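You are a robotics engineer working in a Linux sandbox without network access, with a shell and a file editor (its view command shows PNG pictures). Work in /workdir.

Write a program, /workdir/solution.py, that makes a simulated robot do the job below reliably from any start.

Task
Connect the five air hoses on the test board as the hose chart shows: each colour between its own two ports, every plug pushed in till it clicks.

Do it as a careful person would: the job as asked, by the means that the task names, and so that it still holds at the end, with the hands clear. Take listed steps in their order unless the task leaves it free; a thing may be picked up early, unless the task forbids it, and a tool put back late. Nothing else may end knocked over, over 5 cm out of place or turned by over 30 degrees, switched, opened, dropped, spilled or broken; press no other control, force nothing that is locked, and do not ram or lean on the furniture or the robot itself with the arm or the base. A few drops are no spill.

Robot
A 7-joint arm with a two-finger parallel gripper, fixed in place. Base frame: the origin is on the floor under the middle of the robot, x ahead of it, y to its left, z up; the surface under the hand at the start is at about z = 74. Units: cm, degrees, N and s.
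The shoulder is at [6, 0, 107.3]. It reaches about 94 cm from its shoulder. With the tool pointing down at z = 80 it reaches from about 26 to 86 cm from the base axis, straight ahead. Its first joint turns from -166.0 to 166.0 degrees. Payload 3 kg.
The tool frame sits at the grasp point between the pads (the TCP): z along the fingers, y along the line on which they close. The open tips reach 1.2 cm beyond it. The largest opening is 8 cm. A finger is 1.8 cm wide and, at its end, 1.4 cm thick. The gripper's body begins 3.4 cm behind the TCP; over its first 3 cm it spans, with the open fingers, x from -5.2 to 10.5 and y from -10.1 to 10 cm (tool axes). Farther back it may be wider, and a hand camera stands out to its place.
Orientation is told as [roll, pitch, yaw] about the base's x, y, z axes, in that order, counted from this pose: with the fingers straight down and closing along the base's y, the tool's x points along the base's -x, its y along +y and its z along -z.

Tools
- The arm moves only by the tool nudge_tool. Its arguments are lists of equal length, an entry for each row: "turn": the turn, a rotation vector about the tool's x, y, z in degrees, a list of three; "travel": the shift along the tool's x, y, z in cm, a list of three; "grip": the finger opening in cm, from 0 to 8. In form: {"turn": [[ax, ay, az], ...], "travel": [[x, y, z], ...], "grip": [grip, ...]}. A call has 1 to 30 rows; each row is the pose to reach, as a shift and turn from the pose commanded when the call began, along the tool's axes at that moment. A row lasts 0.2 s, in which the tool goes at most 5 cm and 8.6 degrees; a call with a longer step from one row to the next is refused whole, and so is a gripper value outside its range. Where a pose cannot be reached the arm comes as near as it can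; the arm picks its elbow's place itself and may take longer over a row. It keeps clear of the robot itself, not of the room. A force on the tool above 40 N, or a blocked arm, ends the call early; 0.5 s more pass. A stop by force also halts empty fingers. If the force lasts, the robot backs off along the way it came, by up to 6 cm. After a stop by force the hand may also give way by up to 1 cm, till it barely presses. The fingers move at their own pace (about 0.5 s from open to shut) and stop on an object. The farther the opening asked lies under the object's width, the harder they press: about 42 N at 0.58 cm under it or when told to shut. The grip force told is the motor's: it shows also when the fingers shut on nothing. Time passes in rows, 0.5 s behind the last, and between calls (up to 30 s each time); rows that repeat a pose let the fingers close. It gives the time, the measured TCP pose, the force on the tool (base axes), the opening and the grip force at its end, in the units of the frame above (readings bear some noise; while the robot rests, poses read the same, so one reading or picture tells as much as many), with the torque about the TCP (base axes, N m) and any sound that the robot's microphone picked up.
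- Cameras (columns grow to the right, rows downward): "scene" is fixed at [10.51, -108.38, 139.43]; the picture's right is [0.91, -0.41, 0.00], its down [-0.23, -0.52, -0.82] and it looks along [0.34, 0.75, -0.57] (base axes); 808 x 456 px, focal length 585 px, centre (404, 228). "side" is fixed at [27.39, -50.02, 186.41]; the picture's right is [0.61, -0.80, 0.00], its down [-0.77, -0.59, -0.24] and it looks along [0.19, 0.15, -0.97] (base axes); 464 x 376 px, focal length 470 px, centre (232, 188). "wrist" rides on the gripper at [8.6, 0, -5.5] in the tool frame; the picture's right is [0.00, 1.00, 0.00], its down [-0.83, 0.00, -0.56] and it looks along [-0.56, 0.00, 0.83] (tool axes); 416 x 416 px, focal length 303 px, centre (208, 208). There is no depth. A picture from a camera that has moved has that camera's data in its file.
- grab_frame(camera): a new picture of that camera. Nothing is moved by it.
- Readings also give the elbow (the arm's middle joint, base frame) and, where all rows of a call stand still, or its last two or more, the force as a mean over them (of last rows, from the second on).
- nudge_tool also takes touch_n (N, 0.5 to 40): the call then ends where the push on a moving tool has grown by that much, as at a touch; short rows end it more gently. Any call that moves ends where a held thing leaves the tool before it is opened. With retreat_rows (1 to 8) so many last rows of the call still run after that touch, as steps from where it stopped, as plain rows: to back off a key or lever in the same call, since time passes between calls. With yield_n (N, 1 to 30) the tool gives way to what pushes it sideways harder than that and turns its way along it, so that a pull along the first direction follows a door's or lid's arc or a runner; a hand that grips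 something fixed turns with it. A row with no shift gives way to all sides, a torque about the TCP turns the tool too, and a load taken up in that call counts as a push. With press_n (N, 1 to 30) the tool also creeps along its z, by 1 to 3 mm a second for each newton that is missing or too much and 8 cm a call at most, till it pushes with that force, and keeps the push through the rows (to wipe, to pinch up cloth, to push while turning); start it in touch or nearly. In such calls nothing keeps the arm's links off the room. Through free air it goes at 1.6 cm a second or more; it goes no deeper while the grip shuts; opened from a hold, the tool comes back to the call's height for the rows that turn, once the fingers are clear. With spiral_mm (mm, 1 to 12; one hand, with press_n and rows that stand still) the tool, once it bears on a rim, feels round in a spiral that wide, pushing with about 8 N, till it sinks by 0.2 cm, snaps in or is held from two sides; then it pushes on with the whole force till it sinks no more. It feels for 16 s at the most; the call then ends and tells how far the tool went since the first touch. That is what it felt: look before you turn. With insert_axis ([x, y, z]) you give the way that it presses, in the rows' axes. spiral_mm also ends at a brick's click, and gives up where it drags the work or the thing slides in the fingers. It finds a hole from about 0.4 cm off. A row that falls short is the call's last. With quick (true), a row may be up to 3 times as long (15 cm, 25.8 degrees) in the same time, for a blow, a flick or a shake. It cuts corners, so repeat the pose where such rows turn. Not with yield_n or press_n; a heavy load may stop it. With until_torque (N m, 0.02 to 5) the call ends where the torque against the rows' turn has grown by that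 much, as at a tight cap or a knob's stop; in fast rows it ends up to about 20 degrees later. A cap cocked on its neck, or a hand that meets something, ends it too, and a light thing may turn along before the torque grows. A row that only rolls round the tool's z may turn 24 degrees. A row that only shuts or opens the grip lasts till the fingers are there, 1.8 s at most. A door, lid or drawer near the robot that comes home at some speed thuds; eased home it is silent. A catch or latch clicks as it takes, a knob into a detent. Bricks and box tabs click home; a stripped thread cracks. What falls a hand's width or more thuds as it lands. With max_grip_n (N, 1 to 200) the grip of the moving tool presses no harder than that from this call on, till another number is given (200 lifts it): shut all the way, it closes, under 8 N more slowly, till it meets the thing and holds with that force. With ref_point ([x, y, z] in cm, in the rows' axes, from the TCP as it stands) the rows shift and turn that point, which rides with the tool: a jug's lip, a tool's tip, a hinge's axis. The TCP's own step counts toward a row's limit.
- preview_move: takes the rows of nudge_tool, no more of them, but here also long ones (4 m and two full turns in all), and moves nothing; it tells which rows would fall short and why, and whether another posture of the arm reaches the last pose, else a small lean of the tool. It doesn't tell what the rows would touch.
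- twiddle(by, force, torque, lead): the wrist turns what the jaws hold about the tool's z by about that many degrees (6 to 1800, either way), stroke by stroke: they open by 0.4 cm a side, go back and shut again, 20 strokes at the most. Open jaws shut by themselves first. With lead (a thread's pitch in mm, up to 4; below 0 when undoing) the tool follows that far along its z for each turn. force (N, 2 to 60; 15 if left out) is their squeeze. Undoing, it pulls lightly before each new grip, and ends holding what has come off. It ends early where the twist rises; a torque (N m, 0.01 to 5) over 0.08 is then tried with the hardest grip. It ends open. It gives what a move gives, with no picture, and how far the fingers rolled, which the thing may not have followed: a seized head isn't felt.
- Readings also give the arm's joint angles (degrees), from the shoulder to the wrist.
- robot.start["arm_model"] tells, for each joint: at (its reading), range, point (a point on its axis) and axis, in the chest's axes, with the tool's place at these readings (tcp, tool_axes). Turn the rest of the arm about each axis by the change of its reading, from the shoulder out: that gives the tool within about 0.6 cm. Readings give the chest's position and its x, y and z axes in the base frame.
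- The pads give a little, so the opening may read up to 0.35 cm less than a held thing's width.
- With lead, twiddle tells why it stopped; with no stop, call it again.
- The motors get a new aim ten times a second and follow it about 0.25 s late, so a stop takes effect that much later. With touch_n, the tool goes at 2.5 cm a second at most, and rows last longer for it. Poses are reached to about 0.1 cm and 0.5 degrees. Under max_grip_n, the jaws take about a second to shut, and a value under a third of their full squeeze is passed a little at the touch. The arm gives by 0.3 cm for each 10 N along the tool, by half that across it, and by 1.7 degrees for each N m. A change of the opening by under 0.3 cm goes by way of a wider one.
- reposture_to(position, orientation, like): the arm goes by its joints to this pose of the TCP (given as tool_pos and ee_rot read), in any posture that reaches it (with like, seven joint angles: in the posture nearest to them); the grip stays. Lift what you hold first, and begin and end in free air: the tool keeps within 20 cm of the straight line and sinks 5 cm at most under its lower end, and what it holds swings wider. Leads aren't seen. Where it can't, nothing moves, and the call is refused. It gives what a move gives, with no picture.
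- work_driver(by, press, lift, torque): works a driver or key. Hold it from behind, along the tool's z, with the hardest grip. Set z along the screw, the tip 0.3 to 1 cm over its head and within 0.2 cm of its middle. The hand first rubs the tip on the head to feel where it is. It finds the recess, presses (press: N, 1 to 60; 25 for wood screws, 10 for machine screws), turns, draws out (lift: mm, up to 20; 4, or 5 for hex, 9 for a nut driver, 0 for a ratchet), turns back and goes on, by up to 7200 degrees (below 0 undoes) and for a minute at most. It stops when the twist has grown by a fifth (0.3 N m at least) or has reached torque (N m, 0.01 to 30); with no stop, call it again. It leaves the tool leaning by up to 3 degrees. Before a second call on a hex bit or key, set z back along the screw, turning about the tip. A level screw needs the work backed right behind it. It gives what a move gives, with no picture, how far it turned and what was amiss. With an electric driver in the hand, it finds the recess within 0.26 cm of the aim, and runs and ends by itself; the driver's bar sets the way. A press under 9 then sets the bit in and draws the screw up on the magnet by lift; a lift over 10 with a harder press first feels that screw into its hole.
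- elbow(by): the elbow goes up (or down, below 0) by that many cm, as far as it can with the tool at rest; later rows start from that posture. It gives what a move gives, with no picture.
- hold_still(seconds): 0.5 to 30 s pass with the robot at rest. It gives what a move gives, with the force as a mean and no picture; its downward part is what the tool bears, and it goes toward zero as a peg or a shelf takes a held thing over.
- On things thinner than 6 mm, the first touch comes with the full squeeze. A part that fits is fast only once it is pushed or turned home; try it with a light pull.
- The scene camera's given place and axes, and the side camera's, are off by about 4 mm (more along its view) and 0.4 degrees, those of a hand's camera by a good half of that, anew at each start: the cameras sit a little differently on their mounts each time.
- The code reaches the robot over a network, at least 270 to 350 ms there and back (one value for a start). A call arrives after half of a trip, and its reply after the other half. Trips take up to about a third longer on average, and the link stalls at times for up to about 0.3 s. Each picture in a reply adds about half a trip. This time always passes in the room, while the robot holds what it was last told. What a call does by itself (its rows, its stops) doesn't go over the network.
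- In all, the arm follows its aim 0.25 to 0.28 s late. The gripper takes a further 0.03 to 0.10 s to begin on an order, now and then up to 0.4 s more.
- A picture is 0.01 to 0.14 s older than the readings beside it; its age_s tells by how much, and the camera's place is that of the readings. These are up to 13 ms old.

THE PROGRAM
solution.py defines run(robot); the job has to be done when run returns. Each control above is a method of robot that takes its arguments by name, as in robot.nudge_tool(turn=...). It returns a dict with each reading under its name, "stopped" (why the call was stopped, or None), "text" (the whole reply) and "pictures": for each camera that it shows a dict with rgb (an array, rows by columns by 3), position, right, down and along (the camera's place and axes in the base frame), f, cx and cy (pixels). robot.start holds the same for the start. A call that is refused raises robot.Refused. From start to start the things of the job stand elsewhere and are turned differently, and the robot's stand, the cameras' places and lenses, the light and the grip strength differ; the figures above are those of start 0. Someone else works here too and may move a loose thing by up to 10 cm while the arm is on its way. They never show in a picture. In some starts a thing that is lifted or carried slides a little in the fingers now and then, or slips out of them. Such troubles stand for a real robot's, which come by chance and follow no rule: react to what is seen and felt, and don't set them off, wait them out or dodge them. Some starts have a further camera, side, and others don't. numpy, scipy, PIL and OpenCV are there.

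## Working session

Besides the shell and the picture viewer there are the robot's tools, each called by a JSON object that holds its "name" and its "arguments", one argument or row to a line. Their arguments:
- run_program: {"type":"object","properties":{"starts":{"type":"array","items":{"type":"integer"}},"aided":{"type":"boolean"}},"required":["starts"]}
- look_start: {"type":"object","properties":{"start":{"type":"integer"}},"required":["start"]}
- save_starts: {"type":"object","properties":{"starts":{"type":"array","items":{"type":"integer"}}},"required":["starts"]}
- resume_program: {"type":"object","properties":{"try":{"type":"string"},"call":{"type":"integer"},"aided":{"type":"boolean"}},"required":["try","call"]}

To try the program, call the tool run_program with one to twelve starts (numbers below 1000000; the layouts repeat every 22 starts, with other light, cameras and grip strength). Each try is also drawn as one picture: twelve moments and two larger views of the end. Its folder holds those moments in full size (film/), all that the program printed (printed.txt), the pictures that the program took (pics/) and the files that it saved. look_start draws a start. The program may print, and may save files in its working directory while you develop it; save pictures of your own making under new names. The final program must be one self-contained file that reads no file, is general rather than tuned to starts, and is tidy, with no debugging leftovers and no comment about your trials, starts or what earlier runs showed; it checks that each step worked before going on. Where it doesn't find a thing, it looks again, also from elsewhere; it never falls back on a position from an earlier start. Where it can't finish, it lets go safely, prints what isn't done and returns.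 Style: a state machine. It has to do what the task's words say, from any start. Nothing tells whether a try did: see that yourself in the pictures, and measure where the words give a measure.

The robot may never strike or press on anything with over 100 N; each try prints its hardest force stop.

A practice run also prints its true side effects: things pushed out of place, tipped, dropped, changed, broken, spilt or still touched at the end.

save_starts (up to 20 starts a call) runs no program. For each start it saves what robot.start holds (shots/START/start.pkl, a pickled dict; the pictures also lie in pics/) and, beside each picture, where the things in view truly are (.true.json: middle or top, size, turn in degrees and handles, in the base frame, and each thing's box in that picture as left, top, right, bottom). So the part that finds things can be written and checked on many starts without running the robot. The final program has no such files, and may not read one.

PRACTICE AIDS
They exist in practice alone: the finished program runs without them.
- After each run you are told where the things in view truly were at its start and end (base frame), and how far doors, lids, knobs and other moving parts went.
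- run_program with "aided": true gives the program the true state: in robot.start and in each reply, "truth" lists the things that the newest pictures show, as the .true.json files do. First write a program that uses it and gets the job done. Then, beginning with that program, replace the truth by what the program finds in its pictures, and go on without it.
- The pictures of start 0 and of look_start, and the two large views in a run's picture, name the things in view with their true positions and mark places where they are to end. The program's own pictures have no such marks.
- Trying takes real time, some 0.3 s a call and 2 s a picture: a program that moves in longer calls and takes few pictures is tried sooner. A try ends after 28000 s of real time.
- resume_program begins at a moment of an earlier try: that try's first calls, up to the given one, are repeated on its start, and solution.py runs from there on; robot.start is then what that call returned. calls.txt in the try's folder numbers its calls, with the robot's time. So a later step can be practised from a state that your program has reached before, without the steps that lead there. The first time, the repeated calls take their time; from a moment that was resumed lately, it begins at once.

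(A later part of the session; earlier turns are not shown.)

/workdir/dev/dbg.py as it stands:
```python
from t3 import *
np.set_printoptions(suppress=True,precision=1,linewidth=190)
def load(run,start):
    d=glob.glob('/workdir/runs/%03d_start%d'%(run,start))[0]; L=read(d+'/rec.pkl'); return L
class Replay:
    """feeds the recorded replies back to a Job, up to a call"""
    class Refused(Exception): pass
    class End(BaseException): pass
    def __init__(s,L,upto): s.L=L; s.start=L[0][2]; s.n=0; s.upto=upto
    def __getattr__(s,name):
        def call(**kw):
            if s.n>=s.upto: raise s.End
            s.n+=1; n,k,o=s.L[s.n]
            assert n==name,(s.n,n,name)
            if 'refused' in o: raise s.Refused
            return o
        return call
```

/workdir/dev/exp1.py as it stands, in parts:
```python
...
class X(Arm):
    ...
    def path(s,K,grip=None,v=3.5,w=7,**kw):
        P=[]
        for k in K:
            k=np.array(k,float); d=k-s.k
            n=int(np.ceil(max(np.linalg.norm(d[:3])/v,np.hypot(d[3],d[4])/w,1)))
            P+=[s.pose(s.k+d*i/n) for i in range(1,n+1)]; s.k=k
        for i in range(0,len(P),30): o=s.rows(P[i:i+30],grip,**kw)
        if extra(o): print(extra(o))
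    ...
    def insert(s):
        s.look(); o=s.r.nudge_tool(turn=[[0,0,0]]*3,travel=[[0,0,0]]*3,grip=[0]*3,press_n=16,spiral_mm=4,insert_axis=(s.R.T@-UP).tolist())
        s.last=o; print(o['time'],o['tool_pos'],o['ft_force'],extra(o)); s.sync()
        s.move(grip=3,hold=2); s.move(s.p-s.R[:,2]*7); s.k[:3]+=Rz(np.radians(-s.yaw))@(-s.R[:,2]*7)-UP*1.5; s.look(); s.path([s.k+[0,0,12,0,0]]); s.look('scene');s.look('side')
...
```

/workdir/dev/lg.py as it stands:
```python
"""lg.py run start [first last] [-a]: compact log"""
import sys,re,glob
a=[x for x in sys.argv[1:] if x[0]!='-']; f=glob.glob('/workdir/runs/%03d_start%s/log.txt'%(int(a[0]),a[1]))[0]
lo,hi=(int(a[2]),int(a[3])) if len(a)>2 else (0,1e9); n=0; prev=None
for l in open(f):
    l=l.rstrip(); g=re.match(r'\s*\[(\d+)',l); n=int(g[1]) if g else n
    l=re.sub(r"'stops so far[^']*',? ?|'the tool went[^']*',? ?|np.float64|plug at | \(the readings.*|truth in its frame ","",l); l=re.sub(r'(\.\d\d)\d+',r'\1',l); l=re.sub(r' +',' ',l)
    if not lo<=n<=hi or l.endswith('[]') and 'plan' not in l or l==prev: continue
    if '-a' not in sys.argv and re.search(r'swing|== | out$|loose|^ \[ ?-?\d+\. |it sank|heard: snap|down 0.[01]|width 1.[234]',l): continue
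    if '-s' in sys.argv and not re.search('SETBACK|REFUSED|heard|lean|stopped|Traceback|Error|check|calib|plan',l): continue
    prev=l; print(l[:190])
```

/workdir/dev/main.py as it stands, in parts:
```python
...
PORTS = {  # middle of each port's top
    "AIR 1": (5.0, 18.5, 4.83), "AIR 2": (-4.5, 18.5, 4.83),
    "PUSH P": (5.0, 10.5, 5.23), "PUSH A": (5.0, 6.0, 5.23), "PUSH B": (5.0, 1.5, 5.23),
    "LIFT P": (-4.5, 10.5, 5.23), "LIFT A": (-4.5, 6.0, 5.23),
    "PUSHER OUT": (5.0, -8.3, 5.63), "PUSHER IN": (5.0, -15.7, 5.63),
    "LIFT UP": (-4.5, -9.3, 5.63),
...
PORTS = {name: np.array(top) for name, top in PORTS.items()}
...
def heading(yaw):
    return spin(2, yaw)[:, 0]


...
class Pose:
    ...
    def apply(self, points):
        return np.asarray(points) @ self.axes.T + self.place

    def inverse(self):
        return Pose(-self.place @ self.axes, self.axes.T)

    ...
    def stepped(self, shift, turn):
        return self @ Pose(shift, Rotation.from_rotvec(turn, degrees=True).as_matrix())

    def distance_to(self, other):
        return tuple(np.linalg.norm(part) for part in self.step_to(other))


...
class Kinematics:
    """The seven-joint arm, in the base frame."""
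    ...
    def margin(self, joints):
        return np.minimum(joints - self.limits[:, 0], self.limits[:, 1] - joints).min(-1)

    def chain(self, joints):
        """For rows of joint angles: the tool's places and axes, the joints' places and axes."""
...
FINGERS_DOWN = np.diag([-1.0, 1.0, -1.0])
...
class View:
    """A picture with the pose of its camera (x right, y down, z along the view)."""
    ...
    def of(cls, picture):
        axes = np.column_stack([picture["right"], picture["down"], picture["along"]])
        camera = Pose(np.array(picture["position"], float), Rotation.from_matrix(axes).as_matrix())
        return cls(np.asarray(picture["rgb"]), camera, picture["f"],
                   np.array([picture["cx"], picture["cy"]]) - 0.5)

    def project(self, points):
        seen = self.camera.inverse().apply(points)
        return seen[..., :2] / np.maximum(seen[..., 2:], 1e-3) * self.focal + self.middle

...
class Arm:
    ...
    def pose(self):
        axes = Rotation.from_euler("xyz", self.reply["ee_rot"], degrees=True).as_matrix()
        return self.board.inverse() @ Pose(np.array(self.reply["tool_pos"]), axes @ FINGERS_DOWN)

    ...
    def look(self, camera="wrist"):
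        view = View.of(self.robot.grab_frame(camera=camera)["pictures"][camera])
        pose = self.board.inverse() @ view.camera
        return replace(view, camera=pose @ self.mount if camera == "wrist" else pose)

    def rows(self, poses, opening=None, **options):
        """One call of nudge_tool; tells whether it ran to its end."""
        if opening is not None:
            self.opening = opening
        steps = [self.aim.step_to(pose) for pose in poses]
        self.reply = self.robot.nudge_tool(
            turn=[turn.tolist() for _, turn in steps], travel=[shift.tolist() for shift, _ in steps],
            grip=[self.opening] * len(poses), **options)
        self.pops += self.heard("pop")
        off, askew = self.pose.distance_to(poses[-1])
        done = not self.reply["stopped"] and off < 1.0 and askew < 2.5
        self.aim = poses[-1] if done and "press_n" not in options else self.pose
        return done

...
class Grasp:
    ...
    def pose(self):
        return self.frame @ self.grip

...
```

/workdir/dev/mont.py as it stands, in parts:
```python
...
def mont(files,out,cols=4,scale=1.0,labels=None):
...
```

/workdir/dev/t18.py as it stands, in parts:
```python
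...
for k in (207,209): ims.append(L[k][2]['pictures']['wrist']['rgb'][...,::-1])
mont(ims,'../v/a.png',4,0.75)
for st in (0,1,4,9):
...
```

```bash
cd /workdir/dev && export OMP_NUM_THREADS=1; python3 - <<'E'
import dbg,snap,numpy as np
from main import *
np.set_printoptions(suppress=True,precision=2,linewidth=200)
for s,c in ((0,248),(9,564)):
    L=dbg.load(17,s); J=snap.load(17,s,c); a=J.arm
    a.reply=[o for n,kw,o in L[:c] if 'tool_pos' in o][-1]; p0=a.pose
    n,kw,o=L[c]; a.reply=o
    for aim in (p0,J.arm.aim):
        print(a.pose.distance_to(aim.stepped(np.array(kw['travel'][-1]),np.array(kw['turn'][-1]))))
    print(o['text'][:900]); print(np.round(kw['travel'],1).tolist(),np.round(kw['turn'],1).tolist())
E
```

```text
(np.float64(0.04824805778573426), np.float64(0.3196605684998864))
(np.float64(1.0181177419147458), np.float64(0.3883115485647342))
time: 510.5
tool_pos: [48.36, 2.86, 110.8]
ee_rot: [-0.1, 34.3, 72.6]
ft_force: [0.2, -0.1, -0.4]
moment: [0.0, 0.01, 0.04]
gripper_width: 5.0
grip_force: 0.1
joint angles: [1.2, -12.6, 14.4, 127.4, -25.6, 84.9, -51.0]
elbow: [6.85, 1.86, 139.89]
joints allow a turn about the tool's z of: [170.0, -160.0]
chest position: [-0.0, -0.01, 107.31]
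chest axes: [[1.0, 0.0001, 0.0], [-0.0001, 1.0, 0.0], [0.0, 0.0, 1.0]]
stops so far: 2, the hardest at 40 N
[[-1.1, -0.7, 0.9], [-3.2, -2.1, 2.7], [-5.3, -3.5, 4.4], [-7.4, -4.9, 6.2], [-9.5, -6.3, 8.0], [-11.6, -7.7, 9.7], [-13.8, -9.1, 11.5], [-15.9, -10.5, 13.3], [-18.0, -12.0, 15.0], [-20.1, -13.4, 16.8], [-22.2, -14.8, 18.6], [-23.3, -15.5, 19.5]] [[0.1, 3.5, 0.8], [0.3, 10.5, 2.3], [0.4, 17.4, 3.8], [0.6, 24.4, 5.3], [0.8, 31.4, 6.8], [1.0, 38.4, 8.3], [1.2, 45.3, 9.8], [1.3, 52.3, 11.3], [1.5, 59.3, 12.8], [1.7, 66.3, 14.3], [1.9, 73.2, 15.8], [2.0, 76.7, 16.6]]
(np.float64(0.6172271437733489), np.float64(0.40840265587335467))
(np.float64(32.30621960405859), np.float64(42.748473793988055))
time: 1191.7
tool_pos: [30.06, 54.13, 107.27]
ee_rot: [42.7, 30.0, -165.3]
ft_force: [0.3, -0.7, -0.3]
moment: [0.05, 0.06, -0.01]
gripper_width: 7.96
grip_force: 0.0
joint angles: [43.8, 33.9, 48.0, 85.6, -56.8, 112.4, -89.1]
elbow: [17.91, 19.72, 130.24]
joints allow a turn about the tool's z of: [210.0, -120.0]
chest position: [0.01, -0.0, 107.29]
chest axes: [[1.0, 0.0002, -0.0001], [-0.0002, 1.0, 0.0], [0.0001, 0.0, 1.0]]
[[-1.9, -0.8, -0.3], [-5.7, -2.3, -0.9], [-9.5, -3.9, -1.4], [-13.3, -5.4, -2.0], [-17.0, -7.0, -2.6], [-20.8, -8.5, -3.2], [-24.6, -10.1, -3.8], [-28.4, -11.6, -4.3], [-30.3, -12.4, -4.6]] [[-0.8, 2.3, -1.0], [-2.5, 7.0, -2.9], [-4.1, 11.7, -4.9], [-5.8, 16.4, -6.8], [-7.5, 21.1, -8.8], [-9.1, 25.8, -10.7], [-10.8, 30.5, -12.7], [-12.4, 35.2, -14.6], [-13.2, 37.6, -15.6]]
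```

```bash
cd /workdir/dev && export OMP_NUM_THREADS=1; python3 - <<'E'
import dbg,snap,numpy as np,collections,re
from main import *
np.set_printoptions(suppress=True,precision=2,linewidth=200)
def pose(o): return Pose(np.array(o['tool_pos']),Rotation.from_euler('xyz',o['ee_rot'],degrees=True).as_matrix()@FINGERS_DOWN)
C=collections.Counter()
for s in (0,1,4,9):
    L=dbg.load(17,s); prev=L[0][2]; pn='s'; E=[]
    for i,(n,kw,o) in enumerate(L[1:],1):
        if 'tool_pos' not in o: continue
        for r in o['text'].splitlines():
            if not re.match('time|tool_pos|ee_rot|ft_force|moment|gripper_w|grip_f|joint|elbow|chest|stops so|mean f',r): C[re.sub(r'-?[\d.]+','#',r)[:110]]+=1
        if o['stopped']: C['STOP '+re.sub(r'-?[\d.]+','#',o['stopped'])[:100]]+=1
        if n=='nudge_tool' and 'press_n' not in kw and not o['stopped']:
            e=pose(o).distance_to(pose(prev).stepped(np.array(kw['travel'][-1]),np.array(kw['turn'][-1])))
            if e[0]>0.45: E.append((i,pn,round(np.linalg.norm(kw['travel'][-1])),round(e[0],2),round(e[1],1)))
        prev=o; pn=n[0]+('p' if 'press_n' in kw else '')
    print(s,[tuple(map(lambda x:x if isinstance(x,str) else float(x),e)) for e in E][:14])
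for k,v in C.most_common(): print(v,k)
E
```

```text
0 [(99.0, 'n', 6.0, 0.76, 0.7), (243.0, 'n', 6.0, 0.86, 0.1), (380.0, 'n', 6.0, 0.55, 0.8)]
1 [(54.0, 'n', 20.0, 0.48, 0.5), (168.0, 'n', 54.0, 0.54, 0.3), (201.0, 'n', 14.0, 0.45, 0.3), (207.0, 'n', 62.0, 0.46, 0.2), (269.0, 'n', 73.0, 0.69, 0.5), (297.0, 'n', 19.0, 0.47, 0.3), (319.0, 'np', 2.0, 0.65, 0.6), (324.0, 'np', 2.0, 0.68, 0.5), (329.0, 'np', 2.0, 0.58, 0.5), (334.0, 'np', 2.0, 0.7, 0.5), (402.0, 'n', 7.0, 0.47, 0.4), (597.0, 'n', 67.0, 0.68, 0.3), (600.0, 'n', 10.0, 0.59, 0.4), (619.0, 'n', 6.0, 0.77, 0.5)]
4 [(214.0, 'n', 6.0, 0.72, 0.5), (269.0, 'n', 5.0, 0.55, 0.7)]
9 [(213.0, 'np', 2.0, 0.55, 0.5), (218.0, 'np', 2.0, 0.7, 0.5), (544.0, 'n', 5.0, 0.82, 0.5), (564.0, 'n', 33.0, 0.62, 0.4)]
39 the tool went since the first touch: [#, #, #]
37 stopped in row #: it sank and bears again, or is held from two sides; the commanded pose is now the measured o
37 STOP stopped in row #: it sank and bears again, or is held from two sides; the commanded pose is now the 
33 heard: snap
5 heard: thud, thud
2 stopped in row #: the force on the tool passed its limit at # N (the readings are from after the stop); the co
2 STOP stopped in row #: the force on the tool passed its limit at # N (the readings are from after the sto
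1 stopped in row #: the force on the tool changed by as much as was asked; the commanded pose now lies on the ro
1 STOP stopped in row #: the force on the tool changed by as much as was asked; the commanded pose now lies
1 heard: thud
```

```bash
cd /workdir/dev && export OMP_NUM_THREADS=1; python3 - <<'E'
import dbg,snap,numpy as np,collections,re
from main import *
np.set_printoptions(suppress=True,precision=0,linewidth=200)
for s in (0,1,4,9):
    L=dbg.load(17,s); K=Kinematics(L[0][2]); prev=L[0][2]; ok=[]
    for i,(n,kw,o) in enumerate(L[1:],1):
        if n=='reposture_to':
            a,b=np.array(prev['joint angles']),np.array(kw['like']); T,_,P,_=K.chain(np.linspace(a,b,15))
            if 'refused' in o: print(s,i,a,b,'elbow',P[-1,3],'minx',P[:,3,0].min().round(),'tool',T[0],T[-1],str(o['refused'])[:150])
            else: ok.append((P[:,3,0].min().round(),round(abs(a-b).max()),round(abs(np.array(o['joint angles'])-b).max())))
        if 'tool_pos' in o: prev=o
    print(len(ok),sorted(ok)[:4],max(o[1] for o in ok),[o for o in ok if o[2]>6])
E
```

```text
0 123 [ 104.   -2. -104.  102.   -7.   78.   96.] [ -1.  41. -91.  92.  34.  78.  17.] elbow [ 27.  -9. 131.] minx 14.0 tool [ 62.  -3. 118.] [ 27. -60. 118.] it found no way there; nothing moved
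0 124 [ 104.   -2. -104.  102.   -7.   78.   96.] [ -1.  41. -91.  92.  34.  78.  17.] elbow [ 27.  -9. 131.] minx 14.0 tool [ 62.  -3. 118.] [ 27. -60. 118.] it found no way there; nothing moved
0 125 [ 104.   -2. -104.  102.   -7.   78.   96.] [ -1.  37. -88.  93.  30.  76.  19.] elbow [ 25.  -8. 132.] minx 14.0 tool [ 62.  -3. 118.] [ 27. -60. 118.] it found no way there; nothing moved
0 126 [ 104.   -2. -104.  102.   -7.   78.   96.] [ -1.  37. -88.  93.  30.  76.  19.] elbow [ 25.  -8. 132.] minx 14.0 tool [ 62.  -3. 118.] [ 27. -60. 118.] it found no way there; nothing moved
0 127 [ 104.   -2. -104.  102.   -7.   78.   96.] [ -1.  34. -85.  93.  26.  75.  21.] elbow [ 24.  -9. 133.] minx 14.0 tool [ 62.  -3. 118.] [ 27. -60. 118.] it found no way there; nothing moved
0 128 [ 104.   -2. -104.  102.   -7.   78.   96.] [ -1.  34. -85.  93.  26.  75.  21.] elbow [ 24.  -9. 133.] minx 14.0 tool [ 62.  -3. 118.] [ 27. -60. 118.] it found no way there; nothing moved
0 129 [ 104.   -2. -104.  102.   -7.   78.   96.] [ -1.  31. -83.  93.  23.  74.  23.] elbow [ 23.  -9. 134.] minx 14.0 tool [ 62.  -3. 118.] [ 27. -60. 118.] it found no way there; nothing moved
0 130 [ 104.   -2. -104.  102.   -7.   78.   96.] [ -1.  31. -83.  93.  23.  74.  23.] elbow [ 23.  -9. 134.] minx 14.0 tool [ 62.  -3. 118.] [ 27. -60. 118.] it found no way there; nothing moved
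0 131 [ 104.   -2. -104.  102.   -7.   78.   96.] [ -2.  28. -81.  93.  20.  73.  25.] elbow [ 22.  -9. 134.] minx 14.0 tool [ 62.  -3. 118.] [ 27. -60. 118.] it found no way there; nothing moved
0 132 [ 104.   -2. -104.  102.   -7.   78.   96.] [ -2.  28. -81.  93.  20.  73.  25.] elbow [ 22.  -9. 134.] minx 14.0 tool [ 62.  -3. 118.] [ 27. -60. 118.] it found no way there; nothing moved
0 133 [ 104.   -2. -104.  102.   -7.   78.   96.] [ -3.  26. -78.  94.  17.  72.  27.] elbow [ 21.  -9. 135.] minx 14.0 tool [ 62.  -3. 118.] [ 27. -60. 118.] it found no way there; nothing moved
0 134 [ 104.   -2. -104.  102.   -7.   78.   96.] [ -3.  26. -78.  94.  17.  72.  27.] elbow [ 21.  -9. 135.] minx 14.0 tool [ 62.  -3. 118.] [ 27. -60. 118.] it found no way there; nothing moved
25 [(np.float64(1.0), 32, 2), (np.float64(1.0), 68, 1), (np.float64(3.0), 190, 0), (np.float64(5.0), 37, 0)] 190 [(np.float64(10.0), 146, 13), (np.float64(8.0), 164, 31)]
1 380 [  49.  -17.   29.  108.   14.   57. -113.] [  -7.  -61.   80.  136.   52.   30. -166.] elbow [-20.  11. 124.] minx -20.0 tool [ 12.  57. 133.] [ 23.  53. 110.] it found no way there; nothing moved
1 381 [  49.  -17.   29.  108.   14.   57. -113.] [  -7.  -61.   80.  136.   52.   30. -166.] elbow [-20.  11. 124.] minx -20.0 tool [ 12.  57. 133.] [ 23.  53. 110.] it found no way there; nothing moved
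1 393 [  25.  -15.   59.  106.    3.   63. -108.] [  -8.  -62.   80.  135.   53.   31. -167.] elbow [-20.  12. 124.] minx -20.0 tool [  9.  58. 125.] [ 23.  53. 110.] it found no way there; nothing moved
1 394 [  25.  -15.   59.  106.    3.   63. -108.] [  -8.  -62.   80.  135.   53.   31. -167.] elbow [-20.  12. 124.] minx -20.0 tool [  9.  58. 125.] [ 23.  53. 110.] it found no way there; nothing moved
1 501 [ 19. -17.  44. 104.  -6.  63. -87.] [ -25.  -56.   83.  121.   26.   49. -128.] elbow [-14.  18. 126.] minx -14.0 tool [ 30.  52. 132.] [ 32.  52. 110.] it found no way there; nothing moved
1 502 [ 19. -17.  44. 104.  -6.  63. -87.] [ -25.  -56.   83.  121.   26.   49. -128.] elbow [-14.  18. 126.] minx -14.0 tool [ 30.  52. 132.] [ 32.  52. 110.] it found no way there; nothing moved
38 [(np.float64(-10.0), 154, 4), (np.float64(-8.0), 49, 4), (np.float64(-2.0), 21, 1), (np.float64(-2.0), 36, 3)] 200 [(np.float64(10.0), 53, 19)]
29 [(np.float64(-9.0), 165, 3), (np.float64(-2.0), 77, 3), (np.float64(-1.0), 67, 2), (np.float64(7.0), 77, 1)] 165 [(np.float64(11.0), 68, 8)]
9 265 [ 13. -11.  67. 103.  23.  78.  26.] [-30. -57.  89. 127. 101.  62.  96.] elbow [-13.  20. 125.] minx -13.0 tool [  6.  56. 122.] [ 25.  58. 100.] it found no way there; nothing moved
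9 266 [ 13. -11.  67. 103.  23.  78.  26.] [-30. -57.  89. 127. 101.  62.  96.] elbow [-13.  20. 125.] minx -13.0 tool [  6.  56. 122.] [ 25.  58. 100.] it found no way there; nothing moved
9 278 [ 11.  -8.  74. 101.  19.  83.  26.] [-31. -56.  89. 127. 100.  62.  96.] elbow [-12.  21. 125.] minx -12.0 tool [  3.  55. 120.] [ 25.  58. 100.] it found no way there; nothing moved
9 279 [ 11.  -8.  74. 101.  19.  83.  26.] [-31. -56.  89. 127. 100.  62.  96.] elbow [-12.  21. 125.] minx -12.0 tool [  3.  55. 120.] [ 25.  58. 100.] it found no way there; nothing moved
43 [(np.float64(-9.0), 75, 3), (np.float64(-9.0), 163, 3), (np.float64(-4.0), 71, 4), (np.float64(-3.0), 166, 4)] 277 [(np.float64(12.0), 128, 8), (np.float64(9.0), 70, 7)]
```

```bash
cd /workdir/dev && export OMP_NUM_THREADS=1; python3 - <<'E'
import dbg,snap,numpy as np,collections,re
from main import *
np.set_printoptions(suppress=True,precision=0,linewidth=200)
R=[]
for s in (0,1,4,9):
    L=dbg.load(17,s); K=Kinematics(L[0][2]); prev=L[0][2]
    for i,(n,kw,o) in enumerate(L[1:],1):
        if n=='reposture_to':
            a,b=np.array(prev['joint angles']),np.array(kw['like']); T,A,P,_=K.chain(np.linspace(a,b,31))
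            bow=np.linalg.norm(T-np.linspace(T[0],T[-1],31),axis=1).max(); sink=min(T[0,2],T[-1,2])-T[:,2].min()
            R.append((s,i,'R' if 'refused' in o else 'ok',round(bow),round(sink,1),round(np.linalg.norm(T[0]-T[-1])),round(o.get('time',0)-prev['time'],1),round(abs(a-b).max()),round(K.margin(b))))
        if 'tool_pos' in o: prev=o
for r in R:
    if (r[3]>11 or r[4]>2 or r[2]=='R') and not (r[0]==0 and 124<=r[1]<134): print(*r)
E
python3 lg.py 17 0 118 140 -a | grep -v REFUSED | cut -c1-150 | head -20
```

```text
0 123 R 10 0.0 67 -242.9 104 58
0 134 R 10 0.0 67 -242.9 107 61
0 259 ok 13 0.0 17 5.4 132 18
0 395 ok 5 3.5 16 5.8 89 22
1 71 ok 6 2.6 15 2.5 49 54
1 149 ok 6 2.2 12 5.2 97 26
1 380 R 11 0.0 25 -714.2 56 32
1 381 R 11 0.0 25 -714.2 56 32
1 393 R 7 0.0 22 -730.3 59 33
1 394 R 7 0.0 22 -730.3 59 33
1 451 ok 4 2.6 20 5.4 106 44
1 501 R 8 0.0 23 -938.3 44 43
1 502 R 8 0.0 23 -938.3 44 43
1 572 ok 5 3.0 15 4.6 132 45
4 100 ok 9 2.8 61 3.4 68 62
4 322 ok 4 2.8 13 4.3 122 47
9 60 ok 9 2.6 30 6.4 126 38
9 81 ok 4 3.1 12 5.4 166 53
9 136 ok 12 0.0 22 5.6 163 51
9 173 ok 15 0.0 15 4.9 98 23
9 265 R 9 0.0 30 -579.0 77 23
9 266 R 9 0.0 30 -579.0 77 23
9 278 R 9 0.0 30 -596.9 81 23
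9 279 R 9 0.0 30 -596.9 81 23
9 310 ok 7 2.4 15 5.8 107 47
9 322 ok 7 2.2 19 3.2 72 63
9 376 ok 5 2.8 15 4.7 132 44
9 447 ok 5 3.2 14 4.7 133 45
[119] down 0.07 [-0.2 1.4 0.3]
[120] width 1.39 42.7
[121] held [-0.01 0.05 0.21] -0.8 0.2 -0.36 0.97 1.39 | [-0.04 0.07 -0.04]
[121] == carry 237.3 LIFT UP
[122] lay green [-11.3 -34.9 0.9] -101.25
[122] swing [ 104. -2. -104. 102. -7. 78. 96.] [[ -1. 41. -91. 92. 34. 78. 17.]] 242.9
[123] swing [ 104. -2. -104. 102. -7. 78. 96.] [[ -1. 41. -91. 92. 34. 78. 17.]] 242.9
[124] swing [ 104. -2. -104. 102. -7. 78. 96.] [[ -1. 37. -88. 93. 30. 76. 19.]] 242.9
[125] swing [ 104. -2. -104. 102. -7. 78. 96.] [[ -1. 37. -88. 93. 30. 76. 19.]] 242.9
[126] swing [ 104. -2. -104. 102. -7. 78. 96.] [[ -1. 34. -85. 93. 26. 75. 21.]] 242.9
[127] swing [ 104. -2. -104. 102. -7. 78. 96.] [[ -1. 34. -85. 93. 26. 75. 21.]] 242.9
[128] swing [ 104. -2. -104. 102. -7. 78. 96.] [[ -1. 31. -83. 93. 23. 74. 23.]] 242.9
[129] swing [ 104. -2. -104. 102. -7. 78. 96.] [[ -1. 31. -83. 93. 23. 74. 23.]] 242.9
[130] swing [ 104. -2. -104. 102. -7. 78. 96.] [[ -2. 28. -81. 93. 20. 73. 25.]] 242.9
[131] swing [ 104. -2. -104. 102. -7. 78. 96.] [[ -2. 28. -81. 93. 20. 73. 25.]] 242.9
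[132] swing [ 104. -2. -104. 102. -7. 78. 96.] [[ -3. 26. -78. 94. 17. 72. 27.]] 242.9
[133] swing [ 104. -2. -104. 102. -7. 78. 96.] [[ -3. 26. -78. 94. 17. 72. 27.]] 242.9
[135] SETBACK found no way for the arm
[135] == put_aside 242.9 LIFT UP
[138] == withdraw 259.2 LIFT UP
```

```bash
cd /workdir && cat > solution.py <<'E'
import sys; sys.path.insert(0,'/workdir/dev')
import dbg
from main import *
def run(robot):
    L=dbg.load(17,0); K=Kinematics(L[0][2]); a=np.array(robot.start['joint angles']); kw=L[123][1]; b=np.array(kw['like'])
    print(a,kw)
    def go(q,like=True):
        T,A,_,_=K.chain(q[None]); ang=Rotation.from_matrix(A[0]@FINGERS_DOWN).as_euler('xyz',degrees=True)
        try:
            o=robot.reposture_to(position=T[0].tolist(),orientation=ang.tolist(),**({'like':q.tolist()} if like else {})); print('ok',q.round(),o['joint angles'],o['time']); return True
        except robot.Refused as e: print('refused',q.round(),ang.round(),e); return False
    go(b)
    for s in (.25,.5,.75,1): go(a+s*(b-a))
    go(a); go(b,False)
E
```

```text
(no output)
```

{"name": "resume_program", "arguments": {
  "try": "017_start0",
  "call": 122
}}

```text
start 0: the program ran to its end; ended at 246 s after 7 calls; force stops 0; side effects: test hose4 a is still touched; picture: runs/018_start0/film.png
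truly, at the start (base frame, cm): blue air hose middle [51.7, -51.4, 74.4]; blue hose plug middle [51.0, -34.0, 74.6], turned 2.0 degrees; blue hose plug middle [52.4, -68.8, 74.6], turned 2.0 degrees; blue air hose middle [55.5, -7.2, 74.4]; blue hose plug middle [55.5, 10.2, 74.6], turned 0.0 degrees; blue hose plug middle [55.5, -24.6, 74.6], turned 0.0 degrees; red air hose middle [56.4, -54.5, 74.4]; red hose plug middle [56.4, -37.1, 74.6], turned 0.0 degrees; red hose plug middle [56.4, -71.9, 74.6], turned 0.0 degrees; yellow air hose middle [49.3, -5.3, 74.4]; yellow hose plug middle [49.1, 12.1, 74.6], turned 1.0 degrees; yellow hose plug middle [49.5, -22.7, 74.6], turned 1.0 degrees; green air hose middle [62.4, -5.8, 74.4]; green hose plug middle [63.6, 11.5, 74.6], turned -4.0 degrees; green hose plug middle [61.3, -23.2, 74.6], turned -4.0 degrees
truly, at the end (base frame, cm): blue air hose middle [51.7, -51.4, 74.4]; blue hose plug middle [51.0, -34.0, 74.6], turned 2.0 degrees; blue hose plug middle [52.6, -68.8, 74.6], turned 4.0 degrees; blue air hose middle [55.7, -7.3, 74.4]; blue hose plug middle [55.9, 10.1, 74.6], turned 0.0 degrees; blue hose plug middle [55.7, -24.8, 74.6], turned 1.0 degrees; red air hose middle [56.4, -54.5, 74.4]; red hose plug middle [56.4, -37.1, 74.6], turned 0.0 degrees; red hose plug middle [56.4, -71.9, 74.6], turned 0.0 degrees; yellow air hose middle [41.9, -56.5, 81.4]; yellow hose plug middle [48.8, -68.7, 74.7], turned 48.0 degrees; yellow hose plug middle [41.5, -45.2, 80.8], turned -143.0 degrees; green air hose middle [26.1, -66.3, 108.8]; green hose plug middle [27.2, -60.1, 116.9], turned -77.0 degrees; green hose plug middle [27.1, -66.6, 91.9], turned -67.0 degrees
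[ 103.1   -1.  -103.9  102.1   -6.1   77.9   94.9] {'position': [27.41110498558745, -59.65854853210859, 117.90004296667519], 'orientation': [-3.5737514623718436, -12.16228925442678, -108.29710043366707], 'like': [-0.7657512915444227, 41.26669906365706, -90.69072171180555, 92.29869119374713, 34.450599629719534, 78.01876416632443, 16.668765594622283]}
refused [ -1.  41. -91.  92.  34.  78.  17.] [  -4.  -12. -108.] it found no way there; nothing moved
ok [  77.   10. -101.  100.    4.   78.   75.] [74.8, 12.2, -99.8, 99.6, 6.7, 78.1, 73.4] 237.5
ok [ 51.  20. -97.  97.  14.  78.  56.] [50.8, 20.4, -97.2, 97.1, 14.5, 78.0, 55.6] 239.2
ok [ 25.  31. -94.  95.  24.  78.  36.] [25.7, 29.4, -93.6, 95.1, 22.9, 77.3, 36.8] 241.1
ok [ -1.  41. -91.  92.  34.  78.  17.] [-0.6, 38.9, -89.0, 92.5, 31.8, 76.9, 18.1] 243.6
refused [ 103.   -1. -104.  102.   -6.   78.   95.] [  0.  -5. -94.] it found no way there; nothing moved
ok [ -1.  41. -91.  92.  34.  78.  17.] [-0.8, 37.4, -87.9, 92.7, 30.1, 76.2, 19.0] 245.8
```

```bash
cd /workdir/dev && export OMP_NUM_THREADS=1; python3 lg.py 17 1 305 345 -a | grep -v swing; python3 lg.py 17 0 196 216 -a | grep -v swing
```

```text
[307] close [ 11.58 -43.67 0.62] -96.7 -0.0 0.97 0.0 | [-0.06 0.05 -0.01]
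[307] grasp 3.33 0 42.0 [-0.45 0. 0.96] [ 0. -1. 0.] 3.2
[307] == take 534.9 PUSH P
[309] down 0.14 [ 0.4 0.1 -0.1]
[310] width 1.4 37.3
[311] held [-0.06 0.03 0.22] 1.3 0.5 0.14 0.96 1.4 | [-0.05 0.04 0.15]
[311] == carry 541.8 PUSH P
[312] lay blue [14. 35.4 0.9] 31.25
[314] == push 558.9 PUSH P
[315] held [-0.01 0.01 0.04] -0.1 1.7 -0.66 0.93 1.34 | [-0.04 -0.02 0.1 ]
 [317 nudge_tool t=568.9] ['stopped in row 3: it sank and bears again, or is held from two sides; the commanded pose is now the measured one']
[317] pushed [-0.3 0.38 1.75] False [-0.1 1. 7.4] 568.9
[318] again [-0.3 0.35 1.62] False [-4.5 -0. 19.6] 571.4
[320] held [-0.08 0.04 -0.31] 1.1 -0.3 -1.23 0.9 1.21 | [-0.04 0.06 0.1 ]
 [322 nudge_tool t=581.3] ['stopped in row 3: it sank and bears again, or is held from two sides; the commanded pose is now the measured one']
[322] pushed [ 0.51 -0.51 1.41] False [-1.1 0. 7.7] 581.3
[323] again [ 0.54 -0.53 1.37] False [-3.6 0.4 18.8] 583.8
[325] held [-0.01 0.04 -0.1 ] 0.7 -0.1 -1.78 0.89 1.21 | [0.04 0. 0.14]
 [327 nudge_tool t=596.1] ['stopped in row 3: it sank and bears again, or is held from two sides; the commanded pose is now the measured one']
[327] pushed [-0.29 0.36 1.81] False [-0.7 0.9 8.1] 596.1
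[328] again [-0.28 0.33 1.7 ] False [-5.1 0.1 19.3] 598.6
[330] held [ 0. 0.03 -0.06] 0.4 1.0 -1.66 0.91 1.21 | [ 0.04 -0.02 0.09]
 [332 nudge_tool t=610.1] ['stopped in row 3: it sank and bears again, or is held from two sides; the commanded pose is now the measured one']
[332] pushed [-0.22 0.35 1.8 ] False [-1.8 1. 7.9] 610.1
[333] again [-0.2 0.33 1.56] False [-4.6 -0. 19. ] 612.7
[335] SETBACK the plug did not go in
[335] == put_aside 614.4 PUSH P
[338] == withdraw 631.8 PUSH P
[341] out
[341] == next_step 636.8 PUSH P
[341] == find_plug 636.8 PUSH P
[204] loose ['b [12.1 40.2 1.1] 101 -1 0.96']
[204] plan ['blue [12.1 40.2 1.1]', 'blue [14.5 -4.6 0.7]'] ('blue [12.1 40.2 1.1]', (-9.9), (1.66)) []
[204] == inspect 402.8 LIFT P
[209] close [12.16 40.11 1.21] 100.9 -1.9 0.94 0.0 | [-0. 0.13 0.05]
[209] grasp 1.66 0 38.0 [-0.45 0. 0.96] [ 0. -1. 0.] 3.2
[209] == take 412.0 LIFT P
[211] down 0.05 [-0.3 0.6 -0.1]
 [212 nudge_tool t=418.2] ['stopped in row 1: the force on the tool passed its limit at 40 N
[212] width 0.0 28.4
[213] SETBACK the fingers missed the blue [12.2 40.1 1.2]
[213] == withdraw 418.2 LIFT P
[216] out
[216] == next_step 423.6 LIFT P
[216] == find_plug 423.6 LIFT P
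```

```bash
cd /workdir/dev && export OMP_NUM_THREADS=1; cat mont.py; python3 - <<'E'
import dbg,snap,numpy as np
from main import *
from mont import mont
np.set_printoptions(suppress=True,precision=2,linewidth=200)
L=dbg.load(17,1); J=snap.load(17,1,315); ims=[]
for c in (315,320,325):
    v=View.of(L[c][2]['pictures']['wrist']); v=replace(v,camera=J.arm.board.inverse()@v.camera@J.arm.mount); im=cv2.resize(v.rgb[...,::-1],None,fx=2,fy=2)
    for n,t in PORTS.items():
        P=v.project(np.array([t+.8*heading(a) for a in range(0,360,30)]))*2+.5
        if abs(P).max()<2000: cv2.polylines(im,[np.round(P).astype('i4')],True,(0,0,255),1)
    ims.append(im[250:,150:700])
mont(ims,'../v/a.png',3,1)
for c in range(316,324):
    n,kw,o=L[c]
    if n=='nudge_tool': print(c,[r for r in o['text'].splitlines() if r.startswith(('the tool','moment','gripper_w','joint ang'))])
    for t in o.get('truth',[]):
        if t['name']=='blue hose plug':
            p=J.arm.board.inverse().apply(t['centre'])-PORTS['PUSH P']
            if np.linalg.norm(p)<5: print('   ',p,t.get('size'))
E
```

```text
import sys,cv2,numpy as np,glob,os
def mont(files,out,cols=4,scale=1.0,labels=None):
    ims=[]
    for i,f in enumerate(files):
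        im=cv2.imread(f) if isinstance(f,str) else f.copy()
        im=cv2.resize(im,None,fx=scale,fy=scale,interpolation=cv2.INTER_CUBIC if scale>1 else cv2.INTER_AREA)
        l=labels[i] if labels else (os.path.basename(f)[:-4] if isinstance(f,str) else str(i))
        cv2.putText(im,l,(3,14),0,0.5,(255,255,255),3); cv2.putText(im,l,(3,14),0,0.5,(0,0,200),1); ims.append(im)
    h=max(i.shape[0] for i in ims); w=max(i.shape[1] for i in ims)
    rows=(len(ims)+cols-1)//cols; M=np.zeros((rows*h,cols*w,3),np.uint8)
    for k,i in enumerate(ims): M[k//cols*h:k//cols*h+i.shape[0],k%cols*w:k%cols*w+i.shape[1]]=i
    cv2.imwrite(out,M)
if __name__=='__main__':
    mont(sys.argv[3:],'/workdir/v/a.png',int(sys.argv[1]),float(sys.argv[2]))
316 ['moment: [0.01, 0.01, -0.01]', 'gripper_width: 1.34', 'joint angles: [16.5, 31.1, 29.5, 122.6, 23.0, 57.6, -141.2]']
    [ 0.   -0.05  2.68] [1.5, 1.3, 4.4]
317 ['moment: [-0.01, 0.04, 0.0]', 'gripper_width: 1.21', 'joint angles: [16.0, 33.0, 30.0, 122.4, 22.8, 56.6, -142.3]', 'the tool went since the first touch: [-0.4, 0.1, -0.57]']
    [-0.21  0.3   1.68] [1.5, 1.3, 4.4]
318 ['moment: [-0.03, 0.26, 0.01]', 'gripper_width: 1.21', 'joint angles: [16.0, 33.5, 30.0, 122.0, 22.6, 56.9, -142.3]']
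    [-0.21  0.3   1.58] [1.5, 1.3, 4.4]
319 ['moment: [0.04, -0.03, -0.01]', 'gripper_width: 1.21', 'joint angles: [15.5, 31.8, 30.6, 122.7, 23.0, 57.3, -141.9]']
    [-0.21  0.3   2.58] [1.5, 1.3, 4.4]
    [-0.21  0.3   2.58] [1.5, 1.3, 4.4]
321 ['moment: [0.04, 0.18, 0.0]', 'gripper_width: 1.21', 'joint angles: [15.9, 32.4, 29.8, 121.8, 22.0, 57.1, -141.1]']
    [ 0.28 -0.19  2.18] [1.5, 1.3, 4.4]
322 ['moment: [0.04, -0.03, -0.04]', 'gripper_width: 1.21', 'joint angles: [16.6, 32.6, 29.4, 122.5, 20.6, 53.8, -140.3]', 'the tool went since the first touch: [0.42, -0.02, -0.9]']
    [ 0.57 -0.62  1.28] [1.5, 1.3, 4.4]
323 ['moment: [0.05, 0.31, 0.04]', 'gripper_width: 1.21', 'joint angles: [16.5, 33.1, 29.5, 122.0, 20.5, 54.4, -140.4]']
    [ 0.57 -0.62  1.28] [1.5, 1.3, 4.4]
```

View /workdir/v/a.png

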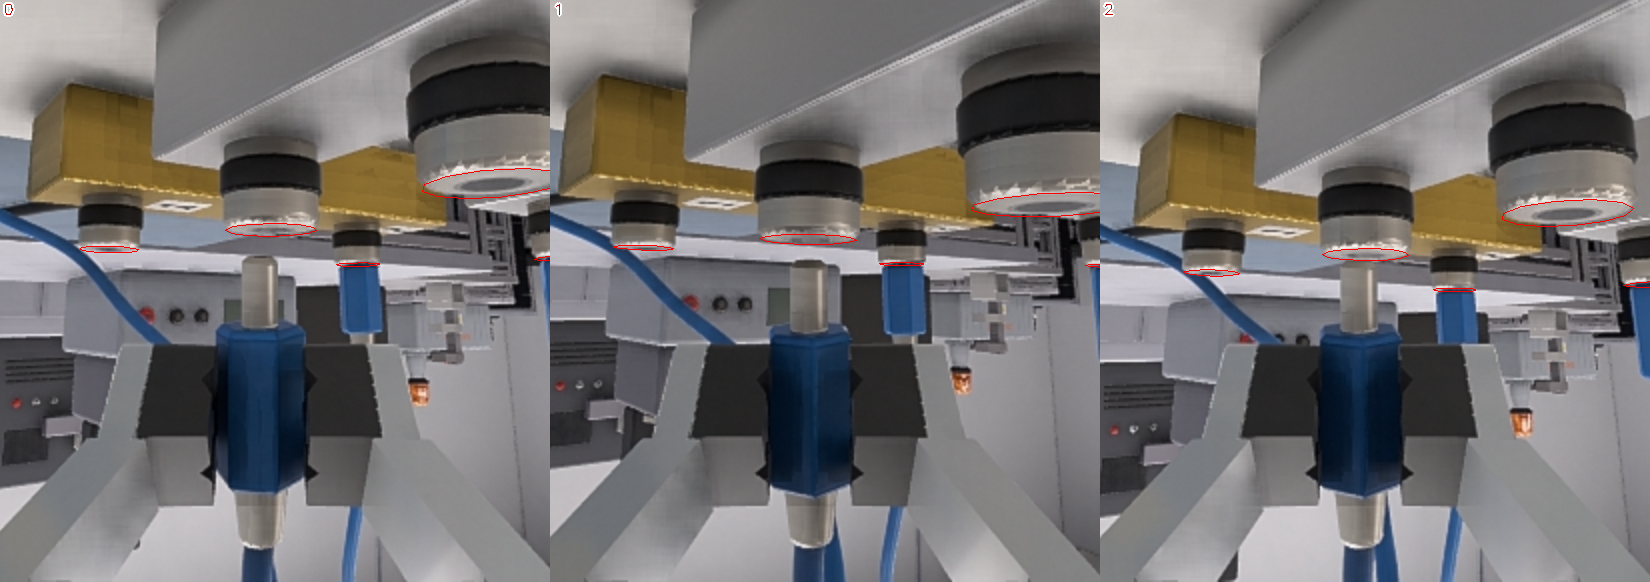

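```bash
cd /workdir/dev && export OMP_NUM_THREADS=1; python3 - <<'E'
import dbg,snap,numpy as np
from main import *
from mont import mont
np.set_printoptions(suppress=True,precision=2,linewidth=200)
L=dbg.load(17,0); J=snap.load(17,0,210); B=J.arm.board; ims=[]
for c in range(209,217):
    n,kw,o=L[c]
    if n=='nudge_tool':
        J.arm.reply=o; print(c,kw['grip'][0],J.arm.pose.place,J.arm.force,o['moment'],o['gripper_width'],o['grip_force'],o['stopped'])
    for t in o.get('truth',[]):
        if 'plug' in t['name']:
            p=B.inverse().apply(t['centre'])
            if np.linalg.norm(p-[12,40,1])<9: print('   ',t['name'],p,t.get('yaw'))
for c in (207,209):
    v=View.of(L[c][2]['pictures']['wrist']); ims.append(v.rgb[...,::-1])
v=View.of(L[213][2]['pictures']['scene']); p=v.project(B.apply([12,40,1])).astype(int); ims.append(cv2.resize(v.rgb[max(p[1]-70,0):p[1]+34,p[0]-52:p[0]+52,::-1],None,fx=4,fy=4))
mont(ims,'../v/a.png',3,1.2)
E
```

```text
    blue hose plug [12.01 40.18  1.26] -170.0
210 3.2 [12.35 39.6   4.36] [-0.15  0.05 -0.44] [0.03, 0.02, -0.04] 3.25 0.0 None
    blue hose plug [12.01 40.18  1.26] -170.0
211 3.2 [12.27 39.67  2.18] [-0.3  0.6 -0.1] [0.01, 0.03, 0.03] 3.25 0.1 None
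    blue hose plug [11.91 40.28  0.66] -170.0
212 0.0 [12.39 39.42  2.7 ] [-1.89 -0.85  8.32] [-0.02, -0.02, -0.03] 0.0 28.4 stopped in row 1: the force on the tool passed its limit at 40 N (the readings are from after the stop); the commanded pose is now the measured one
    blue hose plug [12.11 40.28  0.56] -168.0
    blue hose plug [12.11 40.28  0.56] -168.0
214 3.2 [12.38 39.45  2.61] [-0.23 -0.13  0.38] [0.01, -0.01, -0.02] 3.2 0.1 None
    blue hose plug [11.91 40.28  0.66] -170.0
215 3.2 [13.93 30.7  26.  ] [ 0.2  0.1 -1.1] [-0.02, -0.02, 0.0] 3.2 0.0 None
    blue hose plug [11.91 40.28  0.66] -170.0
    blue hose plug [11.91 40.28  0.66] -170.0
```

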